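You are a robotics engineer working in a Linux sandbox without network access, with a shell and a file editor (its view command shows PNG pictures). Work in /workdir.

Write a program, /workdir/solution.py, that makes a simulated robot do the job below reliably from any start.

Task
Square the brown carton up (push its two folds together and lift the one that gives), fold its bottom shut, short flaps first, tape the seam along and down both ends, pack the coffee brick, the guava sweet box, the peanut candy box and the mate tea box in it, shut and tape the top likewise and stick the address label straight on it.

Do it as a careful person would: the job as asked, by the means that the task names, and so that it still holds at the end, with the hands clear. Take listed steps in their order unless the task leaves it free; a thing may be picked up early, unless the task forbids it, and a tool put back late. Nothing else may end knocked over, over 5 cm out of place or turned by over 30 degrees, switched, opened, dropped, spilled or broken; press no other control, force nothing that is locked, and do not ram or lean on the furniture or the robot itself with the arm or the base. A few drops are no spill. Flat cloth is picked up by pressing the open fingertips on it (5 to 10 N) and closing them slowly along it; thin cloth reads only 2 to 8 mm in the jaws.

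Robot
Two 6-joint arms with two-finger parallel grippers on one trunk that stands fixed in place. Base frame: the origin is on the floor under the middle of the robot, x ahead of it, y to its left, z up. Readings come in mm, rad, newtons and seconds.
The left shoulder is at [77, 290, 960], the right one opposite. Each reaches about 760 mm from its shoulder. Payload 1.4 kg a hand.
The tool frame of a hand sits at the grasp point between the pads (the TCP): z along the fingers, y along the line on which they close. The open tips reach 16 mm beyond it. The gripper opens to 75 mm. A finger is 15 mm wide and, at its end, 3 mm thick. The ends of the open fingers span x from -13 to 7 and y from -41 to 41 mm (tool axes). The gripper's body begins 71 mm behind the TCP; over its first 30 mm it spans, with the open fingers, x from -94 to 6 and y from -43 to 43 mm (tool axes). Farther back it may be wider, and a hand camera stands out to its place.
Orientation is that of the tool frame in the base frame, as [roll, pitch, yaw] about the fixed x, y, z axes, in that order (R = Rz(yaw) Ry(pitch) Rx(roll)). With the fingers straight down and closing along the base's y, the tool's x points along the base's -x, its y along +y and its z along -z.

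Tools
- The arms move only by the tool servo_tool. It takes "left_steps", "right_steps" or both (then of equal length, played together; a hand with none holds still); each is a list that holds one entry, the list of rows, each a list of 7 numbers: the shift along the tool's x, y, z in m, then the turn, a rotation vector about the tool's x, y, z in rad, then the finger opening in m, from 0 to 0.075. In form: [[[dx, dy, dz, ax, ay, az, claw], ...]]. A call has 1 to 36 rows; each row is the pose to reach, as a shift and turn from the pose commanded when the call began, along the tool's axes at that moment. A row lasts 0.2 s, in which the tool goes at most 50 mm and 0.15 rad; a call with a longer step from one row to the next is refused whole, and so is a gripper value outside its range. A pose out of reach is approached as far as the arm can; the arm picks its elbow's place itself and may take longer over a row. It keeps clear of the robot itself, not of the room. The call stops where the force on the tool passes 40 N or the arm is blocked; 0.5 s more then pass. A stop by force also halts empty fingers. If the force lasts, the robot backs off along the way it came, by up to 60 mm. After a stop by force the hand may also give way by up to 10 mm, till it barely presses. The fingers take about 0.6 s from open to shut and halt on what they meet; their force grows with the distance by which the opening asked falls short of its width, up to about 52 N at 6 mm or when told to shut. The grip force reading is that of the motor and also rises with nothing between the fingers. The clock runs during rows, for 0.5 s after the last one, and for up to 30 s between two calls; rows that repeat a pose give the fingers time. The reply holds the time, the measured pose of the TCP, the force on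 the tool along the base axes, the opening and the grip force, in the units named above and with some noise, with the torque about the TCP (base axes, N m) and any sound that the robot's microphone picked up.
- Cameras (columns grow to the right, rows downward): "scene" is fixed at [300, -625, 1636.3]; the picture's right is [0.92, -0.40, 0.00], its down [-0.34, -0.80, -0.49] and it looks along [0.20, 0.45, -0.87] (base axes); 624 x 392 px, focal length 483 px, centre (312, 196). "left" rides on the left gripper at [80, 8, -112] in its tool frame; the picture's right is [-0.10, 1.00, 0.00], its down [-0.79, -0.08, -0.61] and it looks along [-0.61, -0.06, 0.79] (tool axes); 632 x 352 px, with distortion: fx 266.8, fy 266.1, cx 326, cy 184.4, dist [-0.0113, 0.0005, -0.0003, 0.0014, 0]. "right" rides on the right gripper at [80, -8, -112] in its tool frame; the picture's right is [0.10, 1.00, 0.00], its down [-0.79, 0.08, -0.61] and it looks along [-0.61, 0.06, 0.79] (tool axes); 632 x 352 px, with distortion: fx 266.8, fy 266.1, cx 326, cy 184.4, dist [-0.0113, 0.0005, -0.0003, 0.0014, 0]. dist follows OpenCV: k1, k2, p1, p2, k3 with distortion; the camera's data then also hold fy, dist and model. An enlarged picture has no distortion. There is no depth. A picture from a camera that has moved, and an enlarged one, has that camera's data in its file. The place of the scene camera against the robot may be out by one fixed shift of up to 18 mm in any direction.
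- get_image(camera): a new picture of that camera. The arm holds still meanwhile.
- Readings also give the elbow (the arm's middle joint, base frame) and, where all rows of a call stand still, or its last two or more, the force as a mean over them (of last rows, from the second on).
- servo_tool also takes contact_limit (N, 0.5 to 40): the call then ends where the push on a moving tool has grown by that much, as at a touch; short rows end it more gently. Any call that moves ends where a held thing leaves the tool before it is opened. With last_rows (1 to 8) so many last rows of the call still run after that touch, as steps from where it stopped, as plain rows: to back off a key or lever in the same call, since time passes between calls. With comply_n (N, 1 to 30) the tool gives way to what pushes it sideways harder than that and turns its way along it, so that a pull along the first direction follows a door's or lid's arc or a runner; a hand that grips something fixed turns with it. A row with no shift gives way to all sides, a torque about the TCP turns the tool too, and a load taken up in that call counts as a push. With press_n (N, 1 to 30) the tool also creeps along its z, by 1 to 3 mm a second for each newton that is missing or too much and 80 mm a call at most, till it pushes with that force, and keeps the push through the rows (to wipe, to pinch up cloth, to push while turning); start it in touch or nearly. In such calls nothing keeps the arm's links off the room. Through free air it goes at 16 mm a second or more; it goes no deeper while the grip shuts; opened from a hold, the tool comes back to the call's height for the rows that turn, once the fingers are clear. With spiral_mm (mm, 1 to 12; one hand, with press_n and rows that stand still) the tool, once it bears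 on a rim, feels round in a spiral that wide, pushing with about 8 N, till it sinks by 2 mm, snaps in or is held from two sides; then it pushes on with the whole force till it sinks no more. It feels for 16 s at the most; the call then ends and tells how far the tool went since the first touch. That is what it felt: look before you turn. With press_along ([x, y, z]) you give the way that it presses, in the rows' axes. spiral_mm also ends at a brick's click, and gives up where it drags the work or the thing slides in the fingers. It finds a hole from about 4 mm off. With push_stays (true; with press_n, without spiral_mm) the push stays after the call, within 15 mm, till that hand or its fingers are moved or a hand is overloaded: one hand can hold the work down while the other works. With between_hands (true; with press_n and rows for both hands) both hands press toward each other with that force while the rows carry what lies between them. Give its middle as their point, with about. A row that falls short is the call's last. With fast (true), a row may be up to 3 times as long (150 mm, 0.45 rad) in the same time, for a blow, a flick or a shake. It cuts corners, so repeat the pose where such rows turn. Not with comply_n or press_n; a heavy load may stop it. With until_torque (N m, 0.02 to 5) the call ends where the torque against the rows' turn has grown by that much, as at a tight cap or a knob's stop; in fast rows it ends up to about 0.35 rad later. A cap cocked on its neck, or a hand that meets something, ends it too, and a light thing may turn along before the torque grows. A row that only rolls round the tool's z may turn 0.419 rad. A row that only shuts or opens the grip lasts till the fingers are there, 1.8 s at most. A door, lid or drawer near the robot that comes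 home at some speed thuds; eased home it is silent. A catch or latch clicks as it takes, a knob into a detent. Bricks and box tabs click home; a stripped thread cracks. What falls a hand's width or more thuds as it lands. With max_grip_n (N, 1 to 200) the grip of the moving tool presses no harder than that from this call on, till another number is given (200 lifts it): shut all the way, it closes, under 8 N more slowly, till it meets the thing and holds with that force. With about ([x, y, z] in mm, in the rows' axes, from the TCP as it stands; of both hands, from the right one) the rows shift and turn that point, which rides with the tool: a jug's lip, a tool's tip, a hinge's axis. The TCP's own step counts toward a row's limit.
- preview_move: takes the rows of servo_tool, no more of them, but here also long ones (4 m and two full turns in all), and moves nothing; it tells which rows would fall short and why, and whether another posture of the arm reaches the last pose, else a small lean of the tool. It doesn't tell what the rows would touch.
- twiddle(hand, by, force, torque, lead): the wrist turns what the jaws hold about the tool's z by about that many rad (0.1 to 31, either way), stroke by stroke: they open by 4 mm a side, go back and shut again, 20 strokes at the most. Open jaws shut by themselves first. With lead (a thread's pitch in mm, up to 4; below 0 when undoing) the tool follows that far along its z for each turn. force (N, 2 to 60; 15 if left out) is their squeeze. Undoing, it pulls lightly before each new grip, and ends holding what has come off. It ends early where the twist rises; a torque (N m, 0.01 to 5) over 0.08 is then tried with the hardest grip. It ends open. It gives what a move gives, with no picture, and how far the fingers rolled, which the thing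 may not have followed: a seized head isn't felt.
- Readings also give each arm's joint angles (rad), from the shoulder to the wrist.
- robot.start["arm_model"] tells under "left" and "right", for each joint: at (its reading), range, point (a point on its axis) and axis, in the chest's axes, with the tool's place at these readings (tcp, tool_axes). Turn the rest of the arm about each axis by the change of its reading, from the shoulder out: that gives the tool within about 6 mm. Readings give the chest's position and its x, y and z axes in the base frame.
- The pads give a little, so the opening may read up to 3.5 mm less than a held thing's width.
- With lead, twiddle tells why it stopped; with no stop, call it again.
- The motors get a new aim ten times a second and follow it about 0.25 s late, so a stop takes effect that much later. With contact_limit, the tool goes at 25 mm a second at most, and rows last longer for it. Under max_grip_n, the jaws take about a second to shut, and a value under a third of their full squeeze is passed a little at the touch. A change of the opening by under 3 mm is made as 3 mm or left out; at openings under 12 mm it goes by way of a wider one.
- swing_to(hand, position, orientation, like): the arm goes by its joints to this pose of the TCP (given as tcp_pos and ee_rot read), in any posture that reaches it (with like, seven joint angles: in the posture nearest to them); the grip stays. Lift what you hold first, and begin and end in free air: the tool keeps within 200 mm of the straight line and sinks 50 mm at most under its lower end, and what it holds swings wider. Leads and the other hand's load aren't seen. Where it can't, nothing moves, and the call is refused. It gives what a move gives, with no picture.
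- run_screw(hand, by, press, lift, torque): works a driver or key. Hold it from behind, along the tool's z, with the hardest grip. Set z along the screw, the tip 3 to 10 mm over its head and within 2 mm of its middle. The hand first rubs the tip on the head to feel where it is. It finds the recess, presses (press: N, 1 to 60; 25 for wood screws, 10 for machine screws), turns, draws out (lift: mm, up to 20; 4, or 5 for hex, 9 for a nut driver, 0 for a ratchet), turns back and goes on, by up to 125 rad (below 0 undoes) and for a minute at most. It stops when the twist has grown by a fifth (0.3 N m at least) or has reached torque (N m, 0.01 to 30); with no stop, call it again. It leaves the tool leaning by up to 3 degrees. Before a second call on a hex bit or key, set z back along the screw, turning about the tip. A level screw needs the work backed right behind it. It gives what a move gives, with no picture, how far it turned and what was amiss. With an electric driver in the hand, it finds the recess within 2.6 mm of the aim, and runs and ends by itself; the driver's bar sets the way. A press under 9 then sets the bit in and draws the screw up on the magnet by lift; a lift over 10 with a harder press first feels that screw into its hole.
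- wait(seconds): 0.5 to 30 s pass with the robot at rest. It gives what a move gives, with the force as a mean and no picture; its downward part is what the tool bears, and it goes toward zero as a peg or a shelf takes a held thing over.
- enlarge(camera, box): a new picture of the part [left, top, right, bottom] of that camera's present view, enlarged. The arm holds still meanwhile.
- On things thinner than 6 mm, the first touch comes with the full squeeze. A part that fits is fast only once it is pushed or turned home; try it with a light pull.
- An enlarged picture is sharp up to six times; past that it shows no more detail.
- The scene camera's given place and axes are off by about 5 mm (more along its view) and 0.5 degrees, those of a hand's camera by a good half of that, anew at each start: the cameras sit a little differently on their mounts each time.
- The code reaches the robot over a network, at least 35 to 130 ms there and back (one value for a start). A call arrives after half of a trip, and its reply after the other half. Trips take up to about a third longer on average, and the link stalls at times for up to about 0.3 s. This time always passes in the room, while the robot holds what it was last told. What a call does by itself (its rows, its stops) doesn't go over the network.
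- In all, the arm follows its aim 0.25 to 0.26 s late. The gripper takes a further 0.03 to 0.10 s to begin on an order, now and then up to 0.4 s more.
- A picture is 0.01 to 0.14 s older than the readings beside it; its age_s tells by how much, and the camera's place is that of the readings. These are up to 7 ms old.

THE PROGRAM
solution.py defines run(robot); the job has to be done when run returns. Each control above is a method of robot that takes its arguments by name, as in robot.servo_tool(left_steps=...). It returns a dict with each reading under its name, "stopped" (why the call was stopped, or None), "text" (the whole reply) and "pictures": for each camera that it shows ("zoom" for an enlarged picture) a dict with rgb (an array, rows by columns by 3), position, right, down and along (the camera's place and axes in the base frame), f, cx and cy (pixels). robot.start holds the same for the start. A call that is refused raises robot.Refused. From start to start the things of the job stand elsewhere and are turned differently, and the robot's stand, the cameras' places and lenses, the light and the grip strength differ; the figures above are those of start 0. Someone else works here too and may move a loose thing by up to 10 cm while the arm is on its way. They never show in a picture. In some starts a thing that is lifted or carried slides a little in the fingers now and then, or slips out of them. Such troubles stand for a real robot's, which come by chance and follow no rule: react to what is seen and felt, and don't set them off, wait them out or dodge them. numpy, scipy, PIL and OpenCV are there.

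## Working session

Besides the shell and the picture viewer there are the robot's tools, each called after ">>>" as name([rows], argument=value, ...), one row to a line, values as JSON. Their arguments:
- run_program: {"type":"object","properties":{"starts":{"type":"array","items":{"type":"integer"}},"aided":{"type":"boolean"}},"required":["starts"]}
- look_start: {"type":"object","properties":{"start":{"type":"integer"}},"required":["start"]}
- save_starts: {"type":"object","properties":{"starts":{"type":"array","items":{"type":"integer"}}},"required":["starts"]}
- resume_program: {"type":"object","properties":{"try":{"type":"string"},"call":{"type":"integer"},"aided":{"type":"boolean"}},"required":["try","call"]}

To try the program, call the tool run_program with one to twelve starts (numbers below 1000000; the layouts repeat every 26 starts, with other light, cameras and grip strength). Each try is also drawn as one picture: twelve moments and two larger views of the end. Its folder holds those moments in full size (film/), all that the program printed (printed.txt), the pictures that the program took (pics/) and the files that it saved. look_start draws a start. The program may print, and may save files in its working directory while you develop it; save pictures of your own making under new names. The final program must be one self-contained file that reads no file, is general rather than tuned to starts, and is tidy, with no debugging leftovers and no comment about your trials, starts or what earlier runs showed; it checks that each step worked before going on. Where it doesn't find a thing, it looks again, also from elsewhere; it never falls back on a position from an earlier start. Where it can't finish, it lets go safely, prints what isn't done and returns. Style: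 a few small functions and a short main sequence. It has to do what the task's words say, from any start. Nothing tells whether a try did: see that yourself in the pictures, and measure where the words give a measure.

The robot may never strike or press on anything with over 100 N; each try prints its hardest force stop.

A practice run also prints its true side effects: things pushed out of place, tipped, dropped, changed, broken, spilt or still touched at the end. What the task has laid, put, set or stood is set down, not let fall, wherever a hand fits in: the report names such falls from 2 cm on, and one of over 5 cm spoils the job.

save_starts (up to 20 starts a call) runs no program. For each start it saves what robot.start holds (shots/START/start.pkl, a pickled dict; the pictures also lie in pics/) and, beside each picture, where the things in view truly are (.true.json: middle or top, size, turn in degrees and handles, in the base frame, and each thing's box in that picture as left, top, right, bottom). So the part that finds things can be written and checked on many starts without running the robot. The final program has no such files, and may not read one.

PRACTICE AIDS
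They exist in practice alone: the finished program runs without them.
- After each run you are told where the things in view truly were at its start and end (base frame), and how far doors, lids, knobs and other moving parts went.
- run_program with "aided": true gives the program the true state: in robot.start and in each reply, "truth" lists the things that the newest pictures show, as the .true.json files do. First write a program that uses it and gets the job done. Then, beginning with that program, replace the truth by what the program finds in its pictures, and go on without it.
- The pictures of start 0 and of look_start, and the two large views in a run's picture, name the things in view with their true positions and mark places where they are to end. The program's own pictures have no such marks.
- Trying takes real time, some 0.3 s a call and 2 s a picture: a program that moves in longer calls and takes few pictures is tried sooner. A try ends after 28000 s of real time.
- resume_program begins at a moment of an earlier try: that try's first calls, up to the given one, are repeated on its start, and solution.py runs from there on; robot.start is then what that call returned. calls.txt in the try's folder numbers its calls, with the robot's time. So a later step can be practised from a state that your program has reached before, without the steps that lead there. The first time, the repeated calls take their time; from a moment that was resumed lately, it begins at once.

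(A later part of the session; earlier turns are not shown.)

```bash
cd /workdir; cat src/d_rig.py src/f_things.py src/g_find.py
```

```text
# ---------------------------------------------------------------- moving

class Rig:
    """Moves the arms and takes pictures. Its poses are true ones: the joints' errors are taken out."""

    def __init__(self, robot):
        self.robot, self.now, self.heard = robot, robot.start, []
        self.zero, self.lead, self.trim = ({hand: np.zeros(6) for hand in SIDE} for _ in range(3))
        self.base = {hand: np.zeros(3) for hand in SIDE}
        self.mount = {camera: np.eye(4) for camera in (*SIDE, "scene")}
        self.jaw = {hand: self.width(hand) for hand in SIDE}
        self.weight = {hand: (0, TIP) for hand in SIDE}  # of what the hand carries, and where in its frame
        self.sent, self.aimed, self.goal = {}, {}, {}
        for hand in SIDE:
            self.forget(hand)
        self.bracket = {hand: inv(self.sent[hand]) @ View(robot.start["pictures"][hand], hand).frame for hand in SIDE}

    def call(self, name, **args):
        reply = getattr(self.robot, name)(**args)
        if "time_s" in reply:
            self.now = reply
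            self.heard += reply.get("heard", "").replace(",", " ").split()
        return reply

    def motors(self, hand):
        turn = Rotation.from_euler("xyz", self.now[hand + "_ee_rot"]).as_matrix()
        return ik(hand, pose(self.now[hand + "_tcp_pos"], turn))

    def tool_at(self, hand, motors):
        return pose(self.base[hand]) @ fk(hand, motors + self.zero[hand] + sag(hand, motors))

    def motors_for(self, hand, tool):
        motors = ik(hand, pose(-self.base[hand]) @ tool) - self.zero[hand]
        return motors - sag(hand, motors)

    def read(self, hand):
        return self.tool_at(hand, self.motors(hand))

    def force(self, hand):
        return np.array(self.now.get(hand + "_mean force", self.now[hand + "_wrist_force"]), float)

    def width(self, hand):
        return self.now[hand + "_grip_width"]

    def forget(self, hand):
        """Takes the arm's present place for its aim, as the robot does after a stop."""
        self.aimed[hand], self.goal[hand] = self.motors(hand), self.read(hand)
        self.sent[hand] = fk(hand, self.aimed[hand])
        self.lead[hand], self.trim[hand] = np.zeros(6), np.zeros(6)

    def anchor(self, hand):
        """Sends an absolute pose once, so that the rows, which are relative, start from a known one."""
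        tool = self.sent[hand]
        try:
            self.call("swing_to", hand=hand, position=list(tool[:3, 3]),
                      orientation=list(Rotation.from_matrix(tool[:3, :3]).as_euler("xyz")))
        except self.robot.Refused:
            self.forget(hand)

    def room(self, hand, tool):
        """How many degrees the joint nearest to its end has left at this pose."""
        joints = self.motors_for(hand, tool)
        return np.degrees(min((joints - LOWEST).min(), (HIGHEST - joints).min()))

    def leant(self, hand, tool, room=8.0):
        """The pose, leant away from the shoulder about its fingertips as little as it takes to reach it."""
        tip = at(tool, TIP)
        tools = [tip_at(tip, rot(np.cross(tip - shoulder(hand), Z), lean) @ tool[:3, :3]) for lean in range(0, 70, 2)]
        return max(tools, key=lambda other: min(self.room(hand, other), room))

    def drive(self, hand, tool):
        """The pose to send for a true one; each joint is led by its friction in the way that it goes."""
        weight, middle = self.weight[hand]
        joints = np.clip(self.motors_for(hand, loaded(hand, tool, weight * Z, middle)) + self.trim[hand], LOWEST, HIGHEST)
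        self.lead[hand] = np.clip(self.lead[hand] + 3 * (joints - self.aimed[hand]), -FRICTION, FRICTION)
        self.aimed[hand] = joints
        return fk(hand, np.clip(joints + self.lead[hand], LOWEST, HIGHEST))

    def play(self, ways, jaws=None, hold=0, **options):
        """Sends a row for each pose in the hands' ways. Tells whether all of them were done."""
        jaws = {hand: (jaws or {}).get(hand, self.jaw[hand]) for hand in ways}
        rows = [{hand: self.sent[hand] for hand in ways}]
        for tools in zip(*ways.values()):
            last, row = rows[-1], {hand: self.drive(hand, tool) for hand, tool in zip(ways, tools)}
            count = int(max(max(apart(last[hand], row[hand]) / vec(48, 8.3)) for hand in ways)) + 1
            rows += [{hand: blend(last[hand], row[hand], (i + 1) / count) for hand in ways} for i in range(count)]
        rows += rows[-1:] * hold
        self.jaw.update(jaws)
        for first in range(1, len(rows), 36):
            part, steps = rows[first:first + 36], {}
            for hand in ways:
                shifts = [inv(self.sent[hand]) @ row[hand] for row in part]
                steps[hand + "_steps"] = [[[*(t[:3, 3] / 1000), *rotvec(t), jaws[hand] / 1000] for t in shifts]]
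            reply = self.call("servo_tool", **steps, **options)
            self.sent.update(part[-1])
            if reply["stopped"] or "out of reach" in reply["text"]:
                for hand in ways:
                    self.forget(hand)
                return False
        self.goal.update({hand: way[-1] for hand, way in ways.items()})
        return True

    def move(self, ways, speed=150.0, spin=40.0, **options):
        """Straight moves through each hand's waypoints, both hands in step."""
        ways = {hand: [self.goal[hand], *np.reshape(way, (-1, 4, 4))] for hand, way in ways.items()}
        rows = {hand: [] for hand in ways}
        for k in range(1, min(len(way) for way in ways.values())):
            seconds = max(max(apart(way[k - 1], way[k]) / vec(speed, spin)) for way in ways.values())
            count = int(seconds / 0.2 + 0.9) or 1
            for hand, way in ways.items():
                rows[hand] += [blend(way[k - 1], way[k], (i + 1) / count) for i in range(count)]
        return self.play(rows, **options)

    def go(self, hand, way, jaw=None, **options):
        return self.move({hand: way}, jaws=None if jaw is None else {hand: jaw}, **options)

    def shift(self, hand, by, **options):
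        return self.go(hand, pose(by) @ self.goal[hand], **options)

    def grip(self, hand, jaw, **options):
        """Shuts or opens the fingers; gives the opening that they come to."""
        self.go(hand, self.goal[hand], jaw, hold=1, **options)
        return self.width(hand)

    def joint_way(self, hand, start, end):
        """The poses, a row apart, that follow a start on the straight way of the joints."""
        ends = self.motors_for(hand, start), self.motors_for(hand, end)
        way = [fk(hand, motors) for motors in np.linspace(*ends, 9)]
        count = int(8 * max(max(apart(a, b) / vec(44, 7.5)) for a, b in zip(way, way[1:]))) + 2
        return [self.tool_at(hand, motors) for motors in np.linspace(*ends, count)[1:-1]] + [end]

    def swing(self, hand, tool, jaw=None, **options):
        self.trim[hand] = np.zeros(6)
        return self.play({hand: self.joint_way(hand, self.goal[hand], tool)}, None if jaw is None else {hand: jaw}, **options)

    def settle(self, hand, point=TIP, within=2.0):
        """In free air, takes out what a point of the tool is still off its goal."""
        for _ in range(2):
            if norm(at(self.read(hand), point) - at(self.goal[hand], point)) > within:
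                self.trim[hand] += 0.8 * (self.motors_for(hand, self.goal[hand]) - self.motors(hand))
                self.play({hand: [self.goal[hand]]}, hold=1)

    def photo(self, camera, box=None):
        reply = self.call("enlarge", camera=camera, box=box) if box else self.call("get_image", camera=camera)
        view = View(next(iter(reply["pictures"].values())), camera)
        view.told = view.frame
        if camera in SIDE:
            view.joints = ik(camera, view.told @ inv(self.bracket[camera]))
        view.frame = self.camera_pose(view)
        view.hide([part for hand in SIDE for part in arm_at(hand, self.read(hand), arm_solids(hand, self.width(hand)))])
        return view

    def camera_pose(self, view):
        if view.camera not in SIDE:
            return view.told @ self.mount["scene"]
        return self.tool_at(view.camera, view.joints) @ self.bracket[view.camera] @ self.mount[view.camera]
# ---------------------------------------------------------------- the things

BOARD, FLAP = 3.5, 76.0
WALLS = ("near", "right", "far", "left")
GOODS = {"coffee brick": (75, 48, 40), "guava sweet box": (75, 50, 34), "peanut candy box": (72, 46, 38),
         "mate tea box": (70, 50, 40)}
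ROLLER = vec(141, -50, 29)  # in the tape gun's frame
LABEL = vec(100, 70)


class Thing:
    """Solids in a frame whose origin lies in the middle of their underside."""

    def __init__(self, name, solids, weight=0.0):
        self.name, self.solids, self.weight, self.frame = name, solids, weight, None

    def shape(self):
        return self.solids

    def parts(self, frame=None):
        return [at(self.frame if frame is None else frame, solid) for solid in self.shape()]

    def middle(self):
        corners = np.vstack([np.vstack(part) for part in self.parts()])
        return (corners.min(0) + corners.max(0)) / 2

    def yaw(self):
        return heading(self.frame[:3, 0])


class Carton(Thing):
    """Its frame lies amid the walls: x from left to right, z toward the end whose flaps are worked on."""

    def __init__(self):
        super().__init__("carton", None, 0.6)
        self.angles = dict.fromkeys(WALLS, 0.0) | {"corner": 2.0}  # of these flaps, and between the walls
        self.other_end = 0.0  # the angle of the other flaps

    def hinge(self, wall):
        """The frame at the upper edge of a wall, inside: x along it, y inward."""
        ways = [200 * X, 150 * rot(Z, self.angles["corner"]) @ X]
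        ways += [-way for way in ways]
        k = WALLS.index(wall)
        return pose(ways[k - 1] / 2 + (47 if k % 2 else 50.5) * Z, axes(Z, ways[k]))

    def flap(self, wall, angle=None):
        """The frame of a flap on the table: z from its hinge to its edge."""
        return self.frame @ self.hinge(wall) @ pose(turn=rot(X, -(self.angles[wall] if angle is None else angle)))

    def shape(self):
        solids = []
        for wall, half, free in zip(WALLS, (100, 75) * 2, (100, 71.5) * 2):
            hinge, flap = self.hinge(wall), block((-free, free), (-BOARD, 0), (0, FLAP))
            high = hinge[2, 3]
            solids += [at(hinge, block((-half, half), (-BOARD, 0), (-2 * high, 0))),
                       at(hinge @ pose(turn=rot(X, -self.angles[wall])), flap),
                       at(hinge @ pose(-2 * high * Z, rot(Y, 180) @ rot(X, -self.other_end)), flap)]
        return solids

    def placed(self, x, y, yaw, pitch=0.0, up=0.0):
        """Its frame on the table, or up above it; with a pitch of 90 it lies, its open end to the robot."""
        turn = rot(Z, yaw) @ rot(X, pitch)
        return pose((x, y, TABLE + up - min((solid @ turn[2]).min() for solid in self.shape())), turn)


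def make_things():
    gun = [drum(33, 8, 55, (4, 54)), drum(33, 8, 37, (54, 58)), block((-153, -24), (-28, -6), (10, 48)),
           drum(*ROLLER[:2], 12.5, (4, 54))]
    things = [Carton(), Thing("tape gun", gun, 5.0), Thing("tray", [block((-100, 100), (-85, 85), (0, 12))]),
              Thing("feeder", [block((-59, 59), (-60, 60), (0, 75))]),
              Thing("label", [block((-50, 50), (-35, 35), (0, 0.3))])]
    things += [Thing(name, [block((-a / 2, a / 2), (-b / 2, b / 2), (0, c))], 1.5) for name, (a, b, c) in GOODS.items()]
    return {thing.name: thing for thing in things}
# ---------------------------------------------------------------- finding things

def find_things(job):
    raise NotImplementedError


def fit(thing, views, others, wide=False):
    raise NotImplementedError
```

```bash
cd /workdir; cat src/h_job.py src/i_handle.py src/j_square.py
```

```text
# ---------------------------------------------------------------- the robot among the things

STAND = skin([block((-100, 135), (-450, 450), (700, 885))], 25)
SIGHT = unit(vec(-0.42, 0, 0.9))  # where a hand's camera sees best, in the tool's axes


class Missed(Trouble):
    """A grip or a push that failed, and may be tried again."""


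class Job(Rig):
    """The rig, with what it knows of the things on the table."""

    def __init__(self, robot):
        super().__init__(robot)
        self.things, self.clutter, self.held = make_things(), np.zeros((0, 3)), {}
        self.carton, self.gun, self.label = (self.things[name] for name in ("carton", "tape gun", "label"))

    def play(self, ways, jaws=None, hold=0, **options):
        done = super().play(ways, jaws, hold, **options)
        for hand, (thing, grip) in list(self.held.items()):
            thing.frame = self.read(hand) @ grip
            if hand in ways and not done and "left the tool" in self.now["text"]:
                self.let_go(hand)
                raise Missed(f"the {thing.name} slipped out of the fingers")
        return done

    def hold(self, hand, thing):
        self.held[hand] = (thing, inv(self.read(hand)) @ thing.frame)
        self.weight[hand] = (thing.weight, at(inv(self.read(hand)), thing.middle()))

    def let_go(self, hand):
        self.held.pop(hand, None)
        self.weight[hand] = (0, TIP)

    def carrying(self, hand, frame):
        """The tool's pose for the held thing to lie in this frame."""
        return frame @ inv(self.held[hand][1])

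    def body(self, hand, tool, jaw=None):
        """Points all over an arm and its load."""
        parts = arm_skin(hand, 5 * round((self.jaw[hand] if jaw is None else jaw) / 5))
        if hand in self.held:
            thing, grip = self.held[hand]
            parts = parts + [(6, skin(thing.parts(grip), 15))]
        return np.vstack(arm_at(hand, tool, parts))

    def obstacles(self, *but):
        """All but these things and hands, for measuring gaps."""
        loads = [thing for thing, _ in self.held.values()]
        things = [thing for thing in self.things.values() if thing not in (*but, *loads) and thing.frame is not None]
        arms = [self.body(hand, self.goal[hand]) for hand in SIDE if hand not in but]
        return cKDTree(np.vstack([STAND, self.clutter, *arms, *(skin(thing.parts()) for thing in things)]))

    def ease(self, hand, tools, obstacles, jaw=None, enough=10.0):
        """The least of the joints' room (degrees) and half the gap to obstacles (mm) at these poses."""
        least = min(enough, *(self.room(hand, tool) for tool in tools))
        return min(least, *(gap(self.body(hand, tool, jaw), obstacles) / 2 for tool in tools)) if least > 0 else least

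    def raised(self, hand, tool, by):
        return self.leant(hand, pose(by * Z) @ tool)

    def travel(self, hand, tool, jaw=None):
        """Goes to a pose through free air, by a way that is clear of things."""
        obstacles, widest, start = self.obstacles(hand), max(self.jaw[hand], jaw or 0), self.goal[hand]

        @lru_cache(maxsize=None)
        def leg(a, b):
            tools = self.joint_way(hand, stops[a], stops[b])
            clouds = (self.body(hand, tool, self.jaw[hand] if a == 0 else widest) for tool in tools)
            return min(min(gap(cloud, obstacles), cloud[:, 2].min() - TABLE + 5) for cloud in clouds)

        stops = [start, tool, tip_at((330, 340 * SIDE[hand], 1050), aim(0, 35))]
        stops += [self.raised(hand, end @ pose(-back * Z), up) for end in (start, tool) for back, up in ((0, 70), (70, 30), (30, 160))]
        routes = [(0, *first, *middle, *last, 1) for middle in ((), (2,))
                  for first in ((), (3,), (4,), (5,)) for last in ((), (6,), (7,), (8,))]
        enough = min(22, leg(0, 0) - 3, leg(1, 1) - 3)
        route = best(sorted(routes, key=len), lambda route: min(map(leg, route, route[1:])), enough)
        for stop in route[1:]:
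            if not self.swing(hand, stops[stop], jaw if len(route) == 2 or stop != route[1] else None):
                raise Trouble(f"the {hand} arm was stopped on its way")

    def watching(self, hand, thing, turn=0):
        """A pose from which a hand's camera has a good view of a thing."""
        s, middle, obstacles = SIDE[hand], thing.middle(), self.obstacles(hand)
        distance = 210 + max(norm(part - middle).max() for part in thing.parts())
        eye, tools = self.bracket[hand][:3, 3], []
        for way, steep, spin in product((115, 135, 95, 155, 180), (50, 65), range(0, 360, 30)):
            sight = -rot(Z, s * (way + turn)) @ rot(Y, -steep) @ X
            tools.append(tip_at(middle - distance * sight, axes(sight, rot(sight, spin) @ Z) @ axes(SIGHT, X).T, eye))
        return best(tools, lambda tool: self.ease(hand, [tool], obstacles, 75, 15), 15)

    def glance(self, thing, hands=SIDE):
        """Finds a thing anew from where the cameras are."""
        views = [self.photo(hand) for hand in hands] + self.scene_photos(thing)
        return fit(thing, views, [other for other in self.things.values() if other is not thing])

    def scene_photos(self, thing):
        spots = self.overview.pixels(np.vstack([np.vstack(part) for part in thing.parts()]))
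        size = self.overview.free.shape[::-1]
        low, high = np.clip([spots.min(0) - 35, spots.max(0) + 35], 0, size).astype(int).tolist()
        return [self.photo("scene", low + high)] if min(np.subtract(high, low)) > 60 else []

    def look(self, thing, hands=SIDE):
        """Finds a thing anew, with the hands drawn back to see it; from elsewhere too if need be."""
        for turn in (0, 40, -30):
            for hand in hands:
                self.travel(hand, self.watching(hand, thing, turn), 75)
                self.play({hand: [self.goal[hand]]}, hold=1)
            if self.glance(thing, hands):
                return
        raise Trouble(f"the {thing.name} can't be found")


def gap(points, obstacles):
    return min(obstacles.query(points, distance_upper_bound=40)[0].min(), 40)


def best(choices, score, enough=np.inf):
    """The first choice whose score is enough, or else the one with the highest."""
    scored = []
    for choice in choices:
        scored.append((score(choice), choice))
        if scored[-1][0] >= enough:
            break
    return max(scored, key=lambda pair: pair[0])[1]
# ---------------------------------------------------------------- taking and putting

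AHEAD, REVERSED = pose((-50, -17, 27), aim(0)), pose((-50, -17, 27), aim(180, -15))  # grips on the gun's handle


def persist(job, thing, done, act, hands=SIDE, tries=3):
    """Acts, and looks at what came of it, till the thing is as it should be."""
    for _ in range(tries):
        if done():
            return
        try:
            act()
        except Missed as miss:
            print(f"Once more: {miss}.")
            withdraw(job, hands)
        job.look(thing, hands)
    if not done():
        raise Trouble(f"the {thing.name} didn't come right in {tries} tries")


def withdraw(job, hands=SIDE):
    """Opens the hands and draws them back."""
    for hand in hands:
        job.let_go(hand)
        job.forget(hand)
        job.grip(hand, min(job.width(hand) + 16, 75))
        job.go(hand, job.raised(hand, job.goal[hand] @ pose(-45 * Z), 15), speed=80)


def take(job, hand, thing, grip, jaw, width, squeeze=200, way_in=55 * Z):
    """Takes a loose thing by a grip that is given in its frame."""
    seen = thing.frame
    job.travel(hand, job.leant(hand, pose(way_in) @ seen @ grip, 3), jaw)
    if not job.glance(thing, [hand]) or apart(seen, thing.frame)[0] > 15:
        raise Missed(f"the {thing.name} is no longer where it was")
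    tool = thing.frame @ grip
    job.go(hand, pose(0.7 * way_in) @ tool, speed=60)
    job.settle(hand)
    if not job.go(hand, tool, contact_limit=12) or abs(job.grip(hand, 0, max_grip_n=squeeze) - width) > 5:
        raise Missed(f"the fingers didn't get hold of the {thing.name}")
    off = inv(job.read(hand)) @ tool
    thing.frame = job.read(hand) @ pose(off[:3, 3] * (1, 0, 1), spun(rotvec(off) * Y)) @ inv(grip)
    job.hold(hand, thing)


def put_down(job, hand, frame, jaw, above=30):
    tool = job.carrying(hand, frame)
    job.travel(hand, pose(above * Z) @ tool)
    job.settle(hand)
    job.go(hand, pose(4 * Z) @ tool, speed=60)
    job.let_go(hand)
    job.go(hand, tool, speed=20)
    job.grip(hand, jaw)
    job.go(hand, job.raised(hand, tool, 60))


def near_to(frame, other, distance, angle):
    return all(np.less(apart(frame, other), (distance, angle)))


def move_gun(job, place):
    def act():
        grips = [pose(AHEAD[:3, 3], aim(0, tilt)) for tilt in (0, 12, 24)]
        grip = best(grips, lambda grip: min(job.room("right", frame @ grip) for frame in (job.gun.frame, place)), 6)
        take(job, "right", job.gun, grip, 60, 21)
        job.shift("right", 30 * Z, speed=80)
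        put_down(job, "right", place, 60)

    persist(job, job.gun, lambda: near_to(job.gun.frame, place, 18, 8), act, ["right"], 4)
# ---------------------------------------------------------------- squaring the carton up

LOWER_TIP, UPPER_TIP = vec(0, -4.5, 16), vec(0, 8, 16)  # of the right hand, opened by 9 mm, at the fold


def ground(carton, frame=None):
    """The frame on the table under the middle of the lying carton's lowest wall, x to the right."""
    frame = carton.frame if frame is None else frame
    return flat(*(frame @ carton.hinge("near") @ pose(-50.5 * Z))[:2, 3], TABLE, heading(frame[:3, 0]))


def at_left_fold(base, x=-103, z=0):
    return base @ tip_at((x, 0, z), aim(0, 30, -90))


def at_right_fold(base, angle, out=0, up=0):
    """The right hand with its upper fingertip on the fold that rises."""
    spot = vec(100 + out, 0, 4 + up) + rot(Y, -max(angle, 2)) @ (150 * X)
    return base @ tip_at(spot, aim(180, np.interp(angle, (15, 60), (37, 25)), 90), UPPER_TIP)


def place_to_square(job):
    """The nearest place for the flat carton where it and both hands have room till it is picked up."""
    carton, obstacles = job.carton, job.obstacles(*SIDE, job.carton, job.gun)
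    folded = Carton()
    folded.angles["corner"] = 138
    folded.frame = folded.placed(0, 0, 0, 90)
    swept = skin(folded.parts(inv(ground(folded)) @ folded.frame), 20)

    def ease(frame):
        base = ground(carton, frame)
        least = job.ease("left", [at_left_fold(base, x) for x in (-115, -90)], obstacles, 0, 6)
        if least > 0:
            least = min(least, gap(at(base, swept), obstacles) / 2,
                        job.ease("right", [at_right_fold(base, angle) for angle in (0, 90, 143)], obstacles, 10))
        return least

    x, y = carton.frame[:2, 3]
    places = [carton.placed(x + dx, y + dy, yaw, 90) for dx, dy, yaw in product(range(-80, 61, 20), range(-80, 81, 20), (-90, -80, -100))]
    places = [place for place in places if 400 < place[0, 3] < 500]
    return best(sorted(places, key=lambda place: apart(place, carton.frame) @ vec(1, 2) - place[1, 3] / 2), ease, 6)


def place_for_gun(job, frame):
    """A place out of the right hand's way at the fold, where the gun can be taken by either grip."""
    base, home = ground(job.carton, frame), job.gun.frame
    busy = cKDTree(np.vstack([job.clutter, *(skin(job.carton.parts(at_place)) for at_place in (frame, job.carton.frame)),
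                              *(job.body("right", at_right_fold(base, 0, out, -3), 10) for out in (0, 18))]))
    outline = skin(job.gun.shape(), 15)

    def ease(place):
        room = min(job.room("right", place @ grip) for grip in (AHEAD, REVERSED))
        return min(room, gap(at(place, outline), busy) / 2) if room > 0 else room

    places = [flat(home[0, 3] + dx, y, TABLE, yaw) for dx, y, yaw in product(range(-100, 1, 20), range(-540, -720, -15), (45, 30, 60))]
    return best(sorted(places, key=lambda place: apart(place, home)[0]), ease, 7)


def drag(job, place):
    """Presses open fingertips on the flat carton, and draws it toward a place."""
    carton, obstacles = job.carton, job.obstacles(*SIDE, job.carton)
    start = carton.frame
    end = blend(start, place, min(1, 60 / max(apart(start, place)[1], 1)))
    grips = [tip_at((x, 5, z), rot(X, -90) @ aim(toward)) for x, z in ((0, 0), (0, 50), (60, 50), (-60, 50)) for toward in range(0, 360, 45)]
    hand, grip = best(list(product(("right", "left"), grips)),
                      lambda how: job.ease(how[0], [start @ how[1], end @ how[1]], obstacles, 75), 10)
    job.travel(hand, pose(40 * Z) @ start @ grip, 75)
    if not job.glance(carton, [hand]) or apart(start, carton.frame)[0] > 15:
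        raise Missed("the carton is no longer where it was")
    pull = unit((end @ grip - start @ grip)[:3, 3]) * 3
    job.go(hand, [pose(8 * Z) @ start @ grip, loaded(hand, start @ grip, -8 * Z)], speed=50)
    job.go(hand, [loaded(hand, blend(start, end, share) @ grip, pull - 8 * Z) for share in (0.1, 0.4, 0.7, 1)], speed=70, spin=25)
    job.go(hand, [job.read(hand), pose(40 * Z) @ job.read(hand)], speed=70)
    carton.frame = end


def meet_folds(job, base, angle):
    """Brings the fingertips to the folds. A flat carton's hinge is felt from the table. Gives the shifted base."""
    job.travel("left", at_left_fold(base, -115, 25), 0)
    job.travel("right", at_right_fold(base, angle, 22, 25), 9)
    for hand in SIDE:
        job.settle(hand)
    sink = -3 if angle < 8 else 0
    for x, out in ((-114, 16), (-94, 0)):
        job.move({"left": at_left_fold(base, x), "right": at_right_fold(base, angle, out, sink)}, speed=30)
    along, left = base[:3, 0], job.read("left")
    job.move({"left": loaded("left", left, 10 * along - 4 * Z),
              "right": loaded("right", pose(-sink * Z) @ job.read("right"), -10 * along, UPPER_TIP)}, speed=30)
    off = (at(job.read("right"), UPPER_TIP) - at(at_right_fold(base, angle), UPPER_TIP)) @ along
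    return pose(off * along) @ base, left


def open_up(job):
    """Pushes the folds together and lifts the right one, then folds on past square, as the creases spring back."""
    carton = job.carton
    first = carton.angles["corner"]
    base, left = meet_folds(job, ground(carton), first)
    along = base[:3, 0]

    def push_to(angle, force):
        tool = at_right_fold(base, angle)
        return loaded("right", tool, base[:3, :3] @ force, UPPER_TIP)

    for angle in [angle for angle in (6, 10, 15, 25, 40, 55, 70, 80, 90) if angle > first]:
        force, way = min(24, 200 / angle + 4), unit(200 * X + rot(Y, -angle) @ (150 * X))
        job.move({"left": loaded("left", left, force * along - 4 * Z),
                  "right": push_to(angle, -force * way - np.interp(angle, (40, 70), (0, 3)) * Z)}, speed=50)
        if angle > 20 and norm(at(job.read("right"), UPPER_TIP) - at(at_right_fold(base, angle), UPPER_TIP)) > 22:
            raise Missed("the fold didn't give")
    job.go("left", [pose(60 * Z - 12 * along) @ left, job.raised("left", pose(-40 * along) @ left, 110)])
    carton.angles["corner"] = 138
    carton.frame = base @ carton.placed(75 * np.cos(np.radians(138)), 0, 0, 90, -TABLE)
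    job.travel("left", job.watching("left", carton), 75)
    job.go("right", [push_to(angle, rot(Y, -angle) @ (-6.5 * X) - 2.5 * X) for angle in (100, 110, 120, 130, 137, 143)], speed=50, hold=2)
    job.go("right", [push_to(angle, rot(Y, -angle) @ (-4 * X)) for angle in range(140, 95, -10)], speed=70)
    job.shift("right", 40 * Z + 30 * along, speed=60)
    carton.angles["corner"] = 85
    carton.frame = base @ carton.placed(6, 0, 0, 90, -TABLE)


def square_up(job):
    carton, place = job.carton, place_to_square(job)
    job.gun_home = job.gun.frame
    move_gun(job, place_for_gun(job, place))
    persist(job, carton, lambda: near_to(carton.frame, place, 12, 5), lambda: drag(job, place), tries=6)
    persist(job, carton, lambda: carton.angles["corner"] > 76, lambda: open_up(job), tries=4)
```

```bash
cd /workdir; cat src/k_flaps.py src/l_tape.py
```

```text
# ---------------------------------------------------------------- standing the carton up, and folding its flaps

FOLD_YAW, TAPE_YAW = -88, -48
SHORT = {"left": "left", "right": "right"}


def station(job, yaw):
    """Where the carton stands to be worked on: in line with the tray, and clear of it and of the feeder."""
    tray, feeder = job.things["tray"], job.things["feeder"]
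    edge = min(part[..., 1].min() for part in tray.parts() + feeder.parts())
    half = np.abs(rot(Z, yaw)[1]) @ (103.5, 78.5, 0)
    return np.clip(tray.frame[0, 3] + 15, 415, 450), min(-205, edge - half - 20), yaw


def edge_grip(along, slant, turn, out=62):
    """A pinch on a flap, in its frame; with no slant the fingers point at the hinge."""
    z = rot(Y, -slant) @ -Z
    return pose((along, -BOARD / 2, out), axes(z, np.cross(turn * Y, z)))


def pinch(job, hand, way, jaw=32):
    job.travel(hand, way[0], jaw)
    job.settle(hand)
    job.go(hand, way[1:], speed=60)
    if not 1.2 < job.grip(hand, 0, max_grip_n=200) < 8:
        raise Missed("the fingers didn't get hold of a flap")


def rest_angle(most):
    """Where a flap comes to rest that has been folded so far."""
    return 0.575 * most - 6.9


def stands(carton):
    return carton.frame[2, 2] > 0.9


def stand_up(job):
    """Lifts the lying carton by its uppermost flap, and sets it down with its open end up."""
    carton, obstacles, end = job.carton, job.obstacles(*SIDE, job.carton), vec(*station(job, FOLD_YAW))
    start, flap = vec(*carton.frame[:2, 3], carton.yaw()), carton.flap("far")
    frames = [carton.placed(*(end + pitch / 80 * (start - end)), pitch, 14) for pitch in (76, 60, 40, 20, 0)]

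    def way(how):
        along, slant, dip = how
        tool = flap @ edge_grip(along, slant, -1)
        first = pose(tool[:3, 3], rot(carton.frame[:3, 0], -dip) @ tool[:3, :3])
        return [pose(flap[:3, :3] @ (20, -12, 45)) @ first, first] + [frame @ inv(carton.frame) @ tool for frame in frames]

    tools = way(best(list(product((40, 20, 60), (-60, -50, -70), (12, 18))), lambda how: job.ease("left", way(how), obstacles, 30), 8))
    job.travel("right", job.watching("right", carton, -20))
    pinch(job, "left", tools[:2])
    job.hold("left", carton)
    job.go("left", tools[2:], speed=100, spin=30)
    job.shift("left", -15 * Z, speed=40)
    job.let_go("left")
    job.grip("left", 25)
    job.go("left", job.raised("left", job.goal["left"], 50), speed=70)
    carton.frame = carton.placed(*end)


def crease(job, wall):
    """Folds a short flap halfway by a pinch. So creased, it keeps the walls square."""
    carton, obstacles = job.carton, job.obstacles(*SIDE, job.carton)
    others = cKDTree(skin([part for part in carton.parts()[0:3] + carton.parts()[6:9]], 6))
    first = carton.angles[wall]

    def way(how, angles=(0, 0.5, 1)):
        return [carton.flap(wall, first + share * (52 - first)) @ edge_grip(*how[1:]) for share in angles]

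    def ease(how):
        least = job.ease(how[0], way(how), obstacles, 5)
        return min(least, gap(job.body(how[0], way(how)[-1], 5), others) * 1.5) if least > 3 else least

    how = best(list(product(("right", "left"), (-25, 25, -10, 10), (15, -15, 30, -30), (1, -1))), ease, 10)
    hand, tools = how[0], way(how, np.linspace(0, 1, 6))
    job.travel(other(hand), job.watching(other(hand), carton, -20))
    pinch(job, hand, [job.raised(hand, tools[0], 48), tools[0]])
    job.go(hand, tools[1:] + tools[4:1:-1], speed=60, spin=30)
    job.grip(hand, 20)
    job.go(hand, job.raised(hand, tools[2] @ pose(-15 * Z), 40), speed=80)
    carton.angles[wall] = rest_angle(52)


def other(hand):
    return "left" if hand == "right" else "right"


def fold_short_flaps(job, most):
    """Pushes both short flaps in at once, so that the light carton stays in its place."""
    carton = job.carton

    def tool(hand, angle, off=7):
        toward = np.interp(angle, (20, 85), (10, 6) if hand == "left" else (165, 178)) + carton.yaw()
        spot = at(carton.flap(hand, angle), (0, -off, np.interp(angle, (60, 100), (52, 46))))
        return tip_at(spot, aim(toward, np.interp(angle, (20, 90, 140), (45, 40, 34))))

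    first = min(carton.angles[hand] for hand in SIDE)
    for hand in ("right", "left"):
        job.travel(hand, job.raised(hand, tool(hand, first, 26), 50), 0)
    job.move({hand: tool(hand, first, 22) for hand in SIDE})
    job.move({hand: [tool(hand, angle) for angle in np.linspace(first + 5, most, 12)] for hand in SIDE}, speed=60, hold=1)
    job.move({hand: [tool(hand, angle) for angle in np.linspace(most, 70, 5)] + [job.raised(hand, tool(hand, 70), 75)] for hand in SIDE}, speed=80)
    carton.angles.update(left=rest_angle(most - 8), right=rest_angle(most - 8))


def by_its_end(carton, wall, angle, out=0):
    """The left hand's pinch on the left end of a long flap."""
    k = 1 if wall == "far" else -1
    return carton.flap(wall, angle) @ edge_grip(k * (86 + out), -k * 75, -k, 56 + out / 4)


def fold_long_flap(job, wall, then_to=None):
    """Rolls a long flap in by its end, while the right hand keeps the short ones down till it covers them."""
    carton = job.carton
    first = carton.angles[wall]
    palm = carton.frame @ tip_at((-44, -18 if wall == "far" else 18, 49), aim(180, 45, 180), (-5, 0, 16))
    most = max(angle for angle in range(60, 97, 3) if angle == 60 or job.room("left", by_its_end(carton, wall, angle)) > 1.5)
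    pinch(job, "left", [by_its_end(carton, wall, first, 45), by_its_end(carton, wall, first)], 36)
    if min(carton.angles["left"], carton.angles["right"]) < 80:
        job.travel("right", pose(95 * Z) @ palm, 0)
        job.go("right", palm, speed=60)
        job.go("left", [by_its_end(carton, wall, angle) for angle in np.linspace(first, 40, 5)], spin=30)
        job.go("right", [pose(100 * Z) @ palm, job.raised("right", pose(140 * carton.frame[:3, 0]) @ palm, 70)], speed=90)
        first = 40
    job.go("left", [by_its_end(carton, wall, angle) for angle in (*np.linspace(first, most, 7), *np.linspace(most, 42, 4))], spin=30)
    carton.angles.update({wall: 40, "left": 87, "right": 87})
    if then_to is not None:
        slide(job, wall, 42, then_to)
    job.grip("left", 25)
    job.go("left", by_its_end(carton, wall, 42, 45))


def slide(job, wall, angle, place):
    """Slides the carton to a place by the flap that the left hand holds."""
    carton = job.carton
    grip, start = inv(carton.frame) @ by_its_end(carton, wall, angle), carton.frame
    job.go("left", [blend(start, place, share) @ grip for share in (0.25, 0.5, 0.75, 1)], speed=60, spin=25)
    carton.frame = place


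def reposition(job, yaw):
    """Sees to it that the standing carton is at its station."""
    carton, place = job.carton, job.carton.placed(*station(job, yaw))

    def act():
        angle = carton.angles["near"]
        pinch(job, "left", [by_its_end(carton, "near", angle, 45), by_its_end(carton, "near", angle)], 36)
        slide(job, "near", angle, place)
        job.grip("left", 25)
        job.go("left", by_its_end(carton, "near", angle, 45))

    persist(job, carton, lambda: near_to(carton.frame, place, 18, 7), act)


def set_upright(job):
    persist(job, job.carton, lambda: stands(job.carton), lambda: stand_up(job))


def fold_flaps(job):
    """Folds the short flaps, then the long ones, which stay ajar till they are held for the tape."""
    carton, angles, empty = job.carton, job.carton.angles, job.carton.other_end < 45
    for wall in ("right", "left") if empty else ():
        persist(job, carton, lambda: angles[wall] > 13, lambda: crease(job, wall))
    reposition(job, FOLD_YAW)
    persist(job, carton, lambda: min(angles["left"], angles["right"]) > 52, lambda: fold_short_flaps(job, 142 if empty else 130))
    reposition(job, FOLD_YAW)
    persist(job, carton, lambda: angles["far"] > 29, lambda: fold_long_flap(job, "far"))
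    place = carton.placed(*station(job, TAPE_YAW))
    persist(job, carton, lambda: angles["near"] > 29, lambda: fold_long_flap(job, "near", place))
    reposition(job, TAPE_YAW)


def end_pushes(axis, pitch, push=0.0, off=0.0, share=1.0):
    """Both hands at the carton's end walls: the left turns it with open fingertips, the right is the pivot."""
    hows = {"left": (55 + pitch, 10, 0), "right": vec(60, 68, 205) + share * vec(-15, -23, -25)}
    tools = {}
    for hand, (swung, slant, roll) in hows.items():
        s = SIDE[hand]
        turn = rot(X, swung) @ rot(Y, s * slant) @ axes(s * X, -Z) @ rot(Z, roll)
        tools[hand] = loaded(hand, axis @ tip_at(-s * (103.5 + off) * X, turn), s * push * axis[:3, 0])
    return tools


def together(rows):
    return {hand: [row[hand] for row in rows] for hand in SIDE}


def tip_over(job):
    """Lays the carton on its side, its taped end away from the robot."""
    carton, (x, y, yaw) = job.carton, station(job, FOLD_YAW + 3)

    def axis(frame):
        return flat(*at(frame, (0, -15, 1.5)), heading(frame[:3, 0]))

    def on_the_way(pitch, up):
        return axis(carton.placed(x - 10 - 0.6 * pitch, y, yaw, pitch, up))

    start = axis(carton.frame)
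    for hand, tool in end_pushes(start, 0, off=24, share=0).items():
        job.travel(hand, tool @ pose(-10 * Z), 60 if hand == "left" else 0)
    job.move(end_pushes(start, 0, off=18, share=0))
    job.move(end_pushes(start, 0, 13, share=0), speed=30)
    job.move(together([end_pushes(blend(start, on_the_way(0, 0), share), 0, 13, share=share) for share in (0.25, 0.5, 0.75, 1)]), speed=80, spin=30)
    job.move(together([end_pushes(on_the_way(pitch, 16), pitch, 13) for pitch in range(0, -91, -10)]), speed=70, spin=30)
    job.move(together([end_pushes(on_the_way(-90, -2), -90, 13), end_pushes(on_the_way(-90, 0), -90, off=25)]), speed=40)
    job.move(end_pushes(on_the_way(-90, 60), -90, off=30))
    carton.angles.update(dict.fromkeys(WALLS, 0.0), corner=90.0)
    carton.other_end = 90.0
    carton.frame = carton.placed(x + 44, y, yaw, 90)


def turn_over(job):
    persist(job, job.carton, lambda: job.carton.other_end > 45, lambda: tip_over(job))
    set_upright(job)
# ---------------------------------------------------------------- taping

def seam(carton):
    """The frame in the middle of the shut end; the tape is drawn along its x."""
    return carton.frame @ flat(0, 0, 54, 180)


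def hold_shut(job):
    """The left hand gathers both long flaps between its open fingers, and presses them down."""
    tool = seam(job.carton) @ tip_at((30, 0, 0), aim(180, 55))
    job.travel("left", pose(80 * Z) @ tool, 75)
    job.settle("left")
    job.go("left", pose(40 * Z) @ tool, speed=40)
    job.go("left", pose(15 * Z) @ tool, 55, speed=30)
    job.go("left", loaded("left", pose(2 * Z) @ tool, -14 * Z), speed=30)
    job.carton.angles.update(near=90.0, far=90.0)


def hold_aside(job):
    """The left hand makes way for the gun, and goes on pressing beside the seam."""
    line = seam(job.carton)
    tool = line @ tip_at((10, -56, 2), aim(138, 65, -90))
    job.go("left", pose(25 * Z + 20 * line[:3, 0]) @ job.read("left"), speed=80)
    job.go("left", pose(25 * Z) @ tool, 0)
    job.go("left", loaded("left", tool, -15 * Z), speed=40)


def draw_tape(job):
    """Rolls the tape up the right end, along the seam and down the left end. Gives the rips heard on each."""
    line, rips = seam(job.carton), []
    roller = at(job.held["right"][1], ROLLER)

    def gun(x, z, lean, push=(0, 0, 0)):
        frame = line @ pose((x, 0, z), rot(Y, -lean) @ axes(Y, -Z)) @ pose(-ROLLER)
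        return loaded("right", job.carrying("right", frame), line[:3, :3] @ push, roller)

    def hover(*where):
        job.go("right", gun(*where), speed=60, spin=30)
        job.settle("right", roller)

    def roll(push, *places):
        job.go("right", [gun(*place, push) for place in places], speed=30, spin=25)

    def count():
        rips.append(job.heard.count("rip"))
        job.heard.clear()

    job.travel("right", gun(-165, 10, 12))
    hover(-135, -53, 12)
    job.heard.clear()
    roll(5 * X, (-116, -53, 12), (-116, -25, 12), (-116, 2, 12))
    count()
    job.go("right", gun(-122, 25, 5), speed=50)
    hover(-93, 25, 0)
    roll(-8 * Z, (-93, 12.5, 0), (-25, 12.5, 0))
    hold_aside(job)
    roll(-7 * Z, (10, 12.5, -7), (45, 12.5, -16), (75, 12.5, -26), (97, 12.5, -35))
    count()
    job.go("right", [gun(100, 30, -40), gun(132, 30, -52)], speed=60)
    hover(130, -8, -52)
    roll(-6 * X, (116, -8, -52), (116, -32, -52), (116, -56, -52))
    count()
    job.go("right", [gun(146, -58, -50), gun(150, 45, -40)], speed=60)
    job.go("left", job.raised("left", job.read("left") @ pose(-40 * Z), 30))
    return rips


def tape(job):
    carton, gun, rips = job.carton, job.gun, np.zeros(3)

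    def shut():
        return min(carton.angles["near"], carton.angles["far"]) > 82

    def act():
        nonlocal rips
        hold_shut(job)
        job.look(carton, ["right"])
        if not shut():
            raise Missed("the long flaps didn't shut")
        park = gun.frame
        take(job, "right", gun, REVERSED, 60, 21)
        job.shift("right", 60 * Z, speed=100)
        rips += draw_tape(job)
        job.travel("left", job.watching("left", carton), 75)
        put_down(job, "right", park, 60)

    persist(job, carton, lambda: shut() and all(rips >= (2, 9, 2)), act)
```

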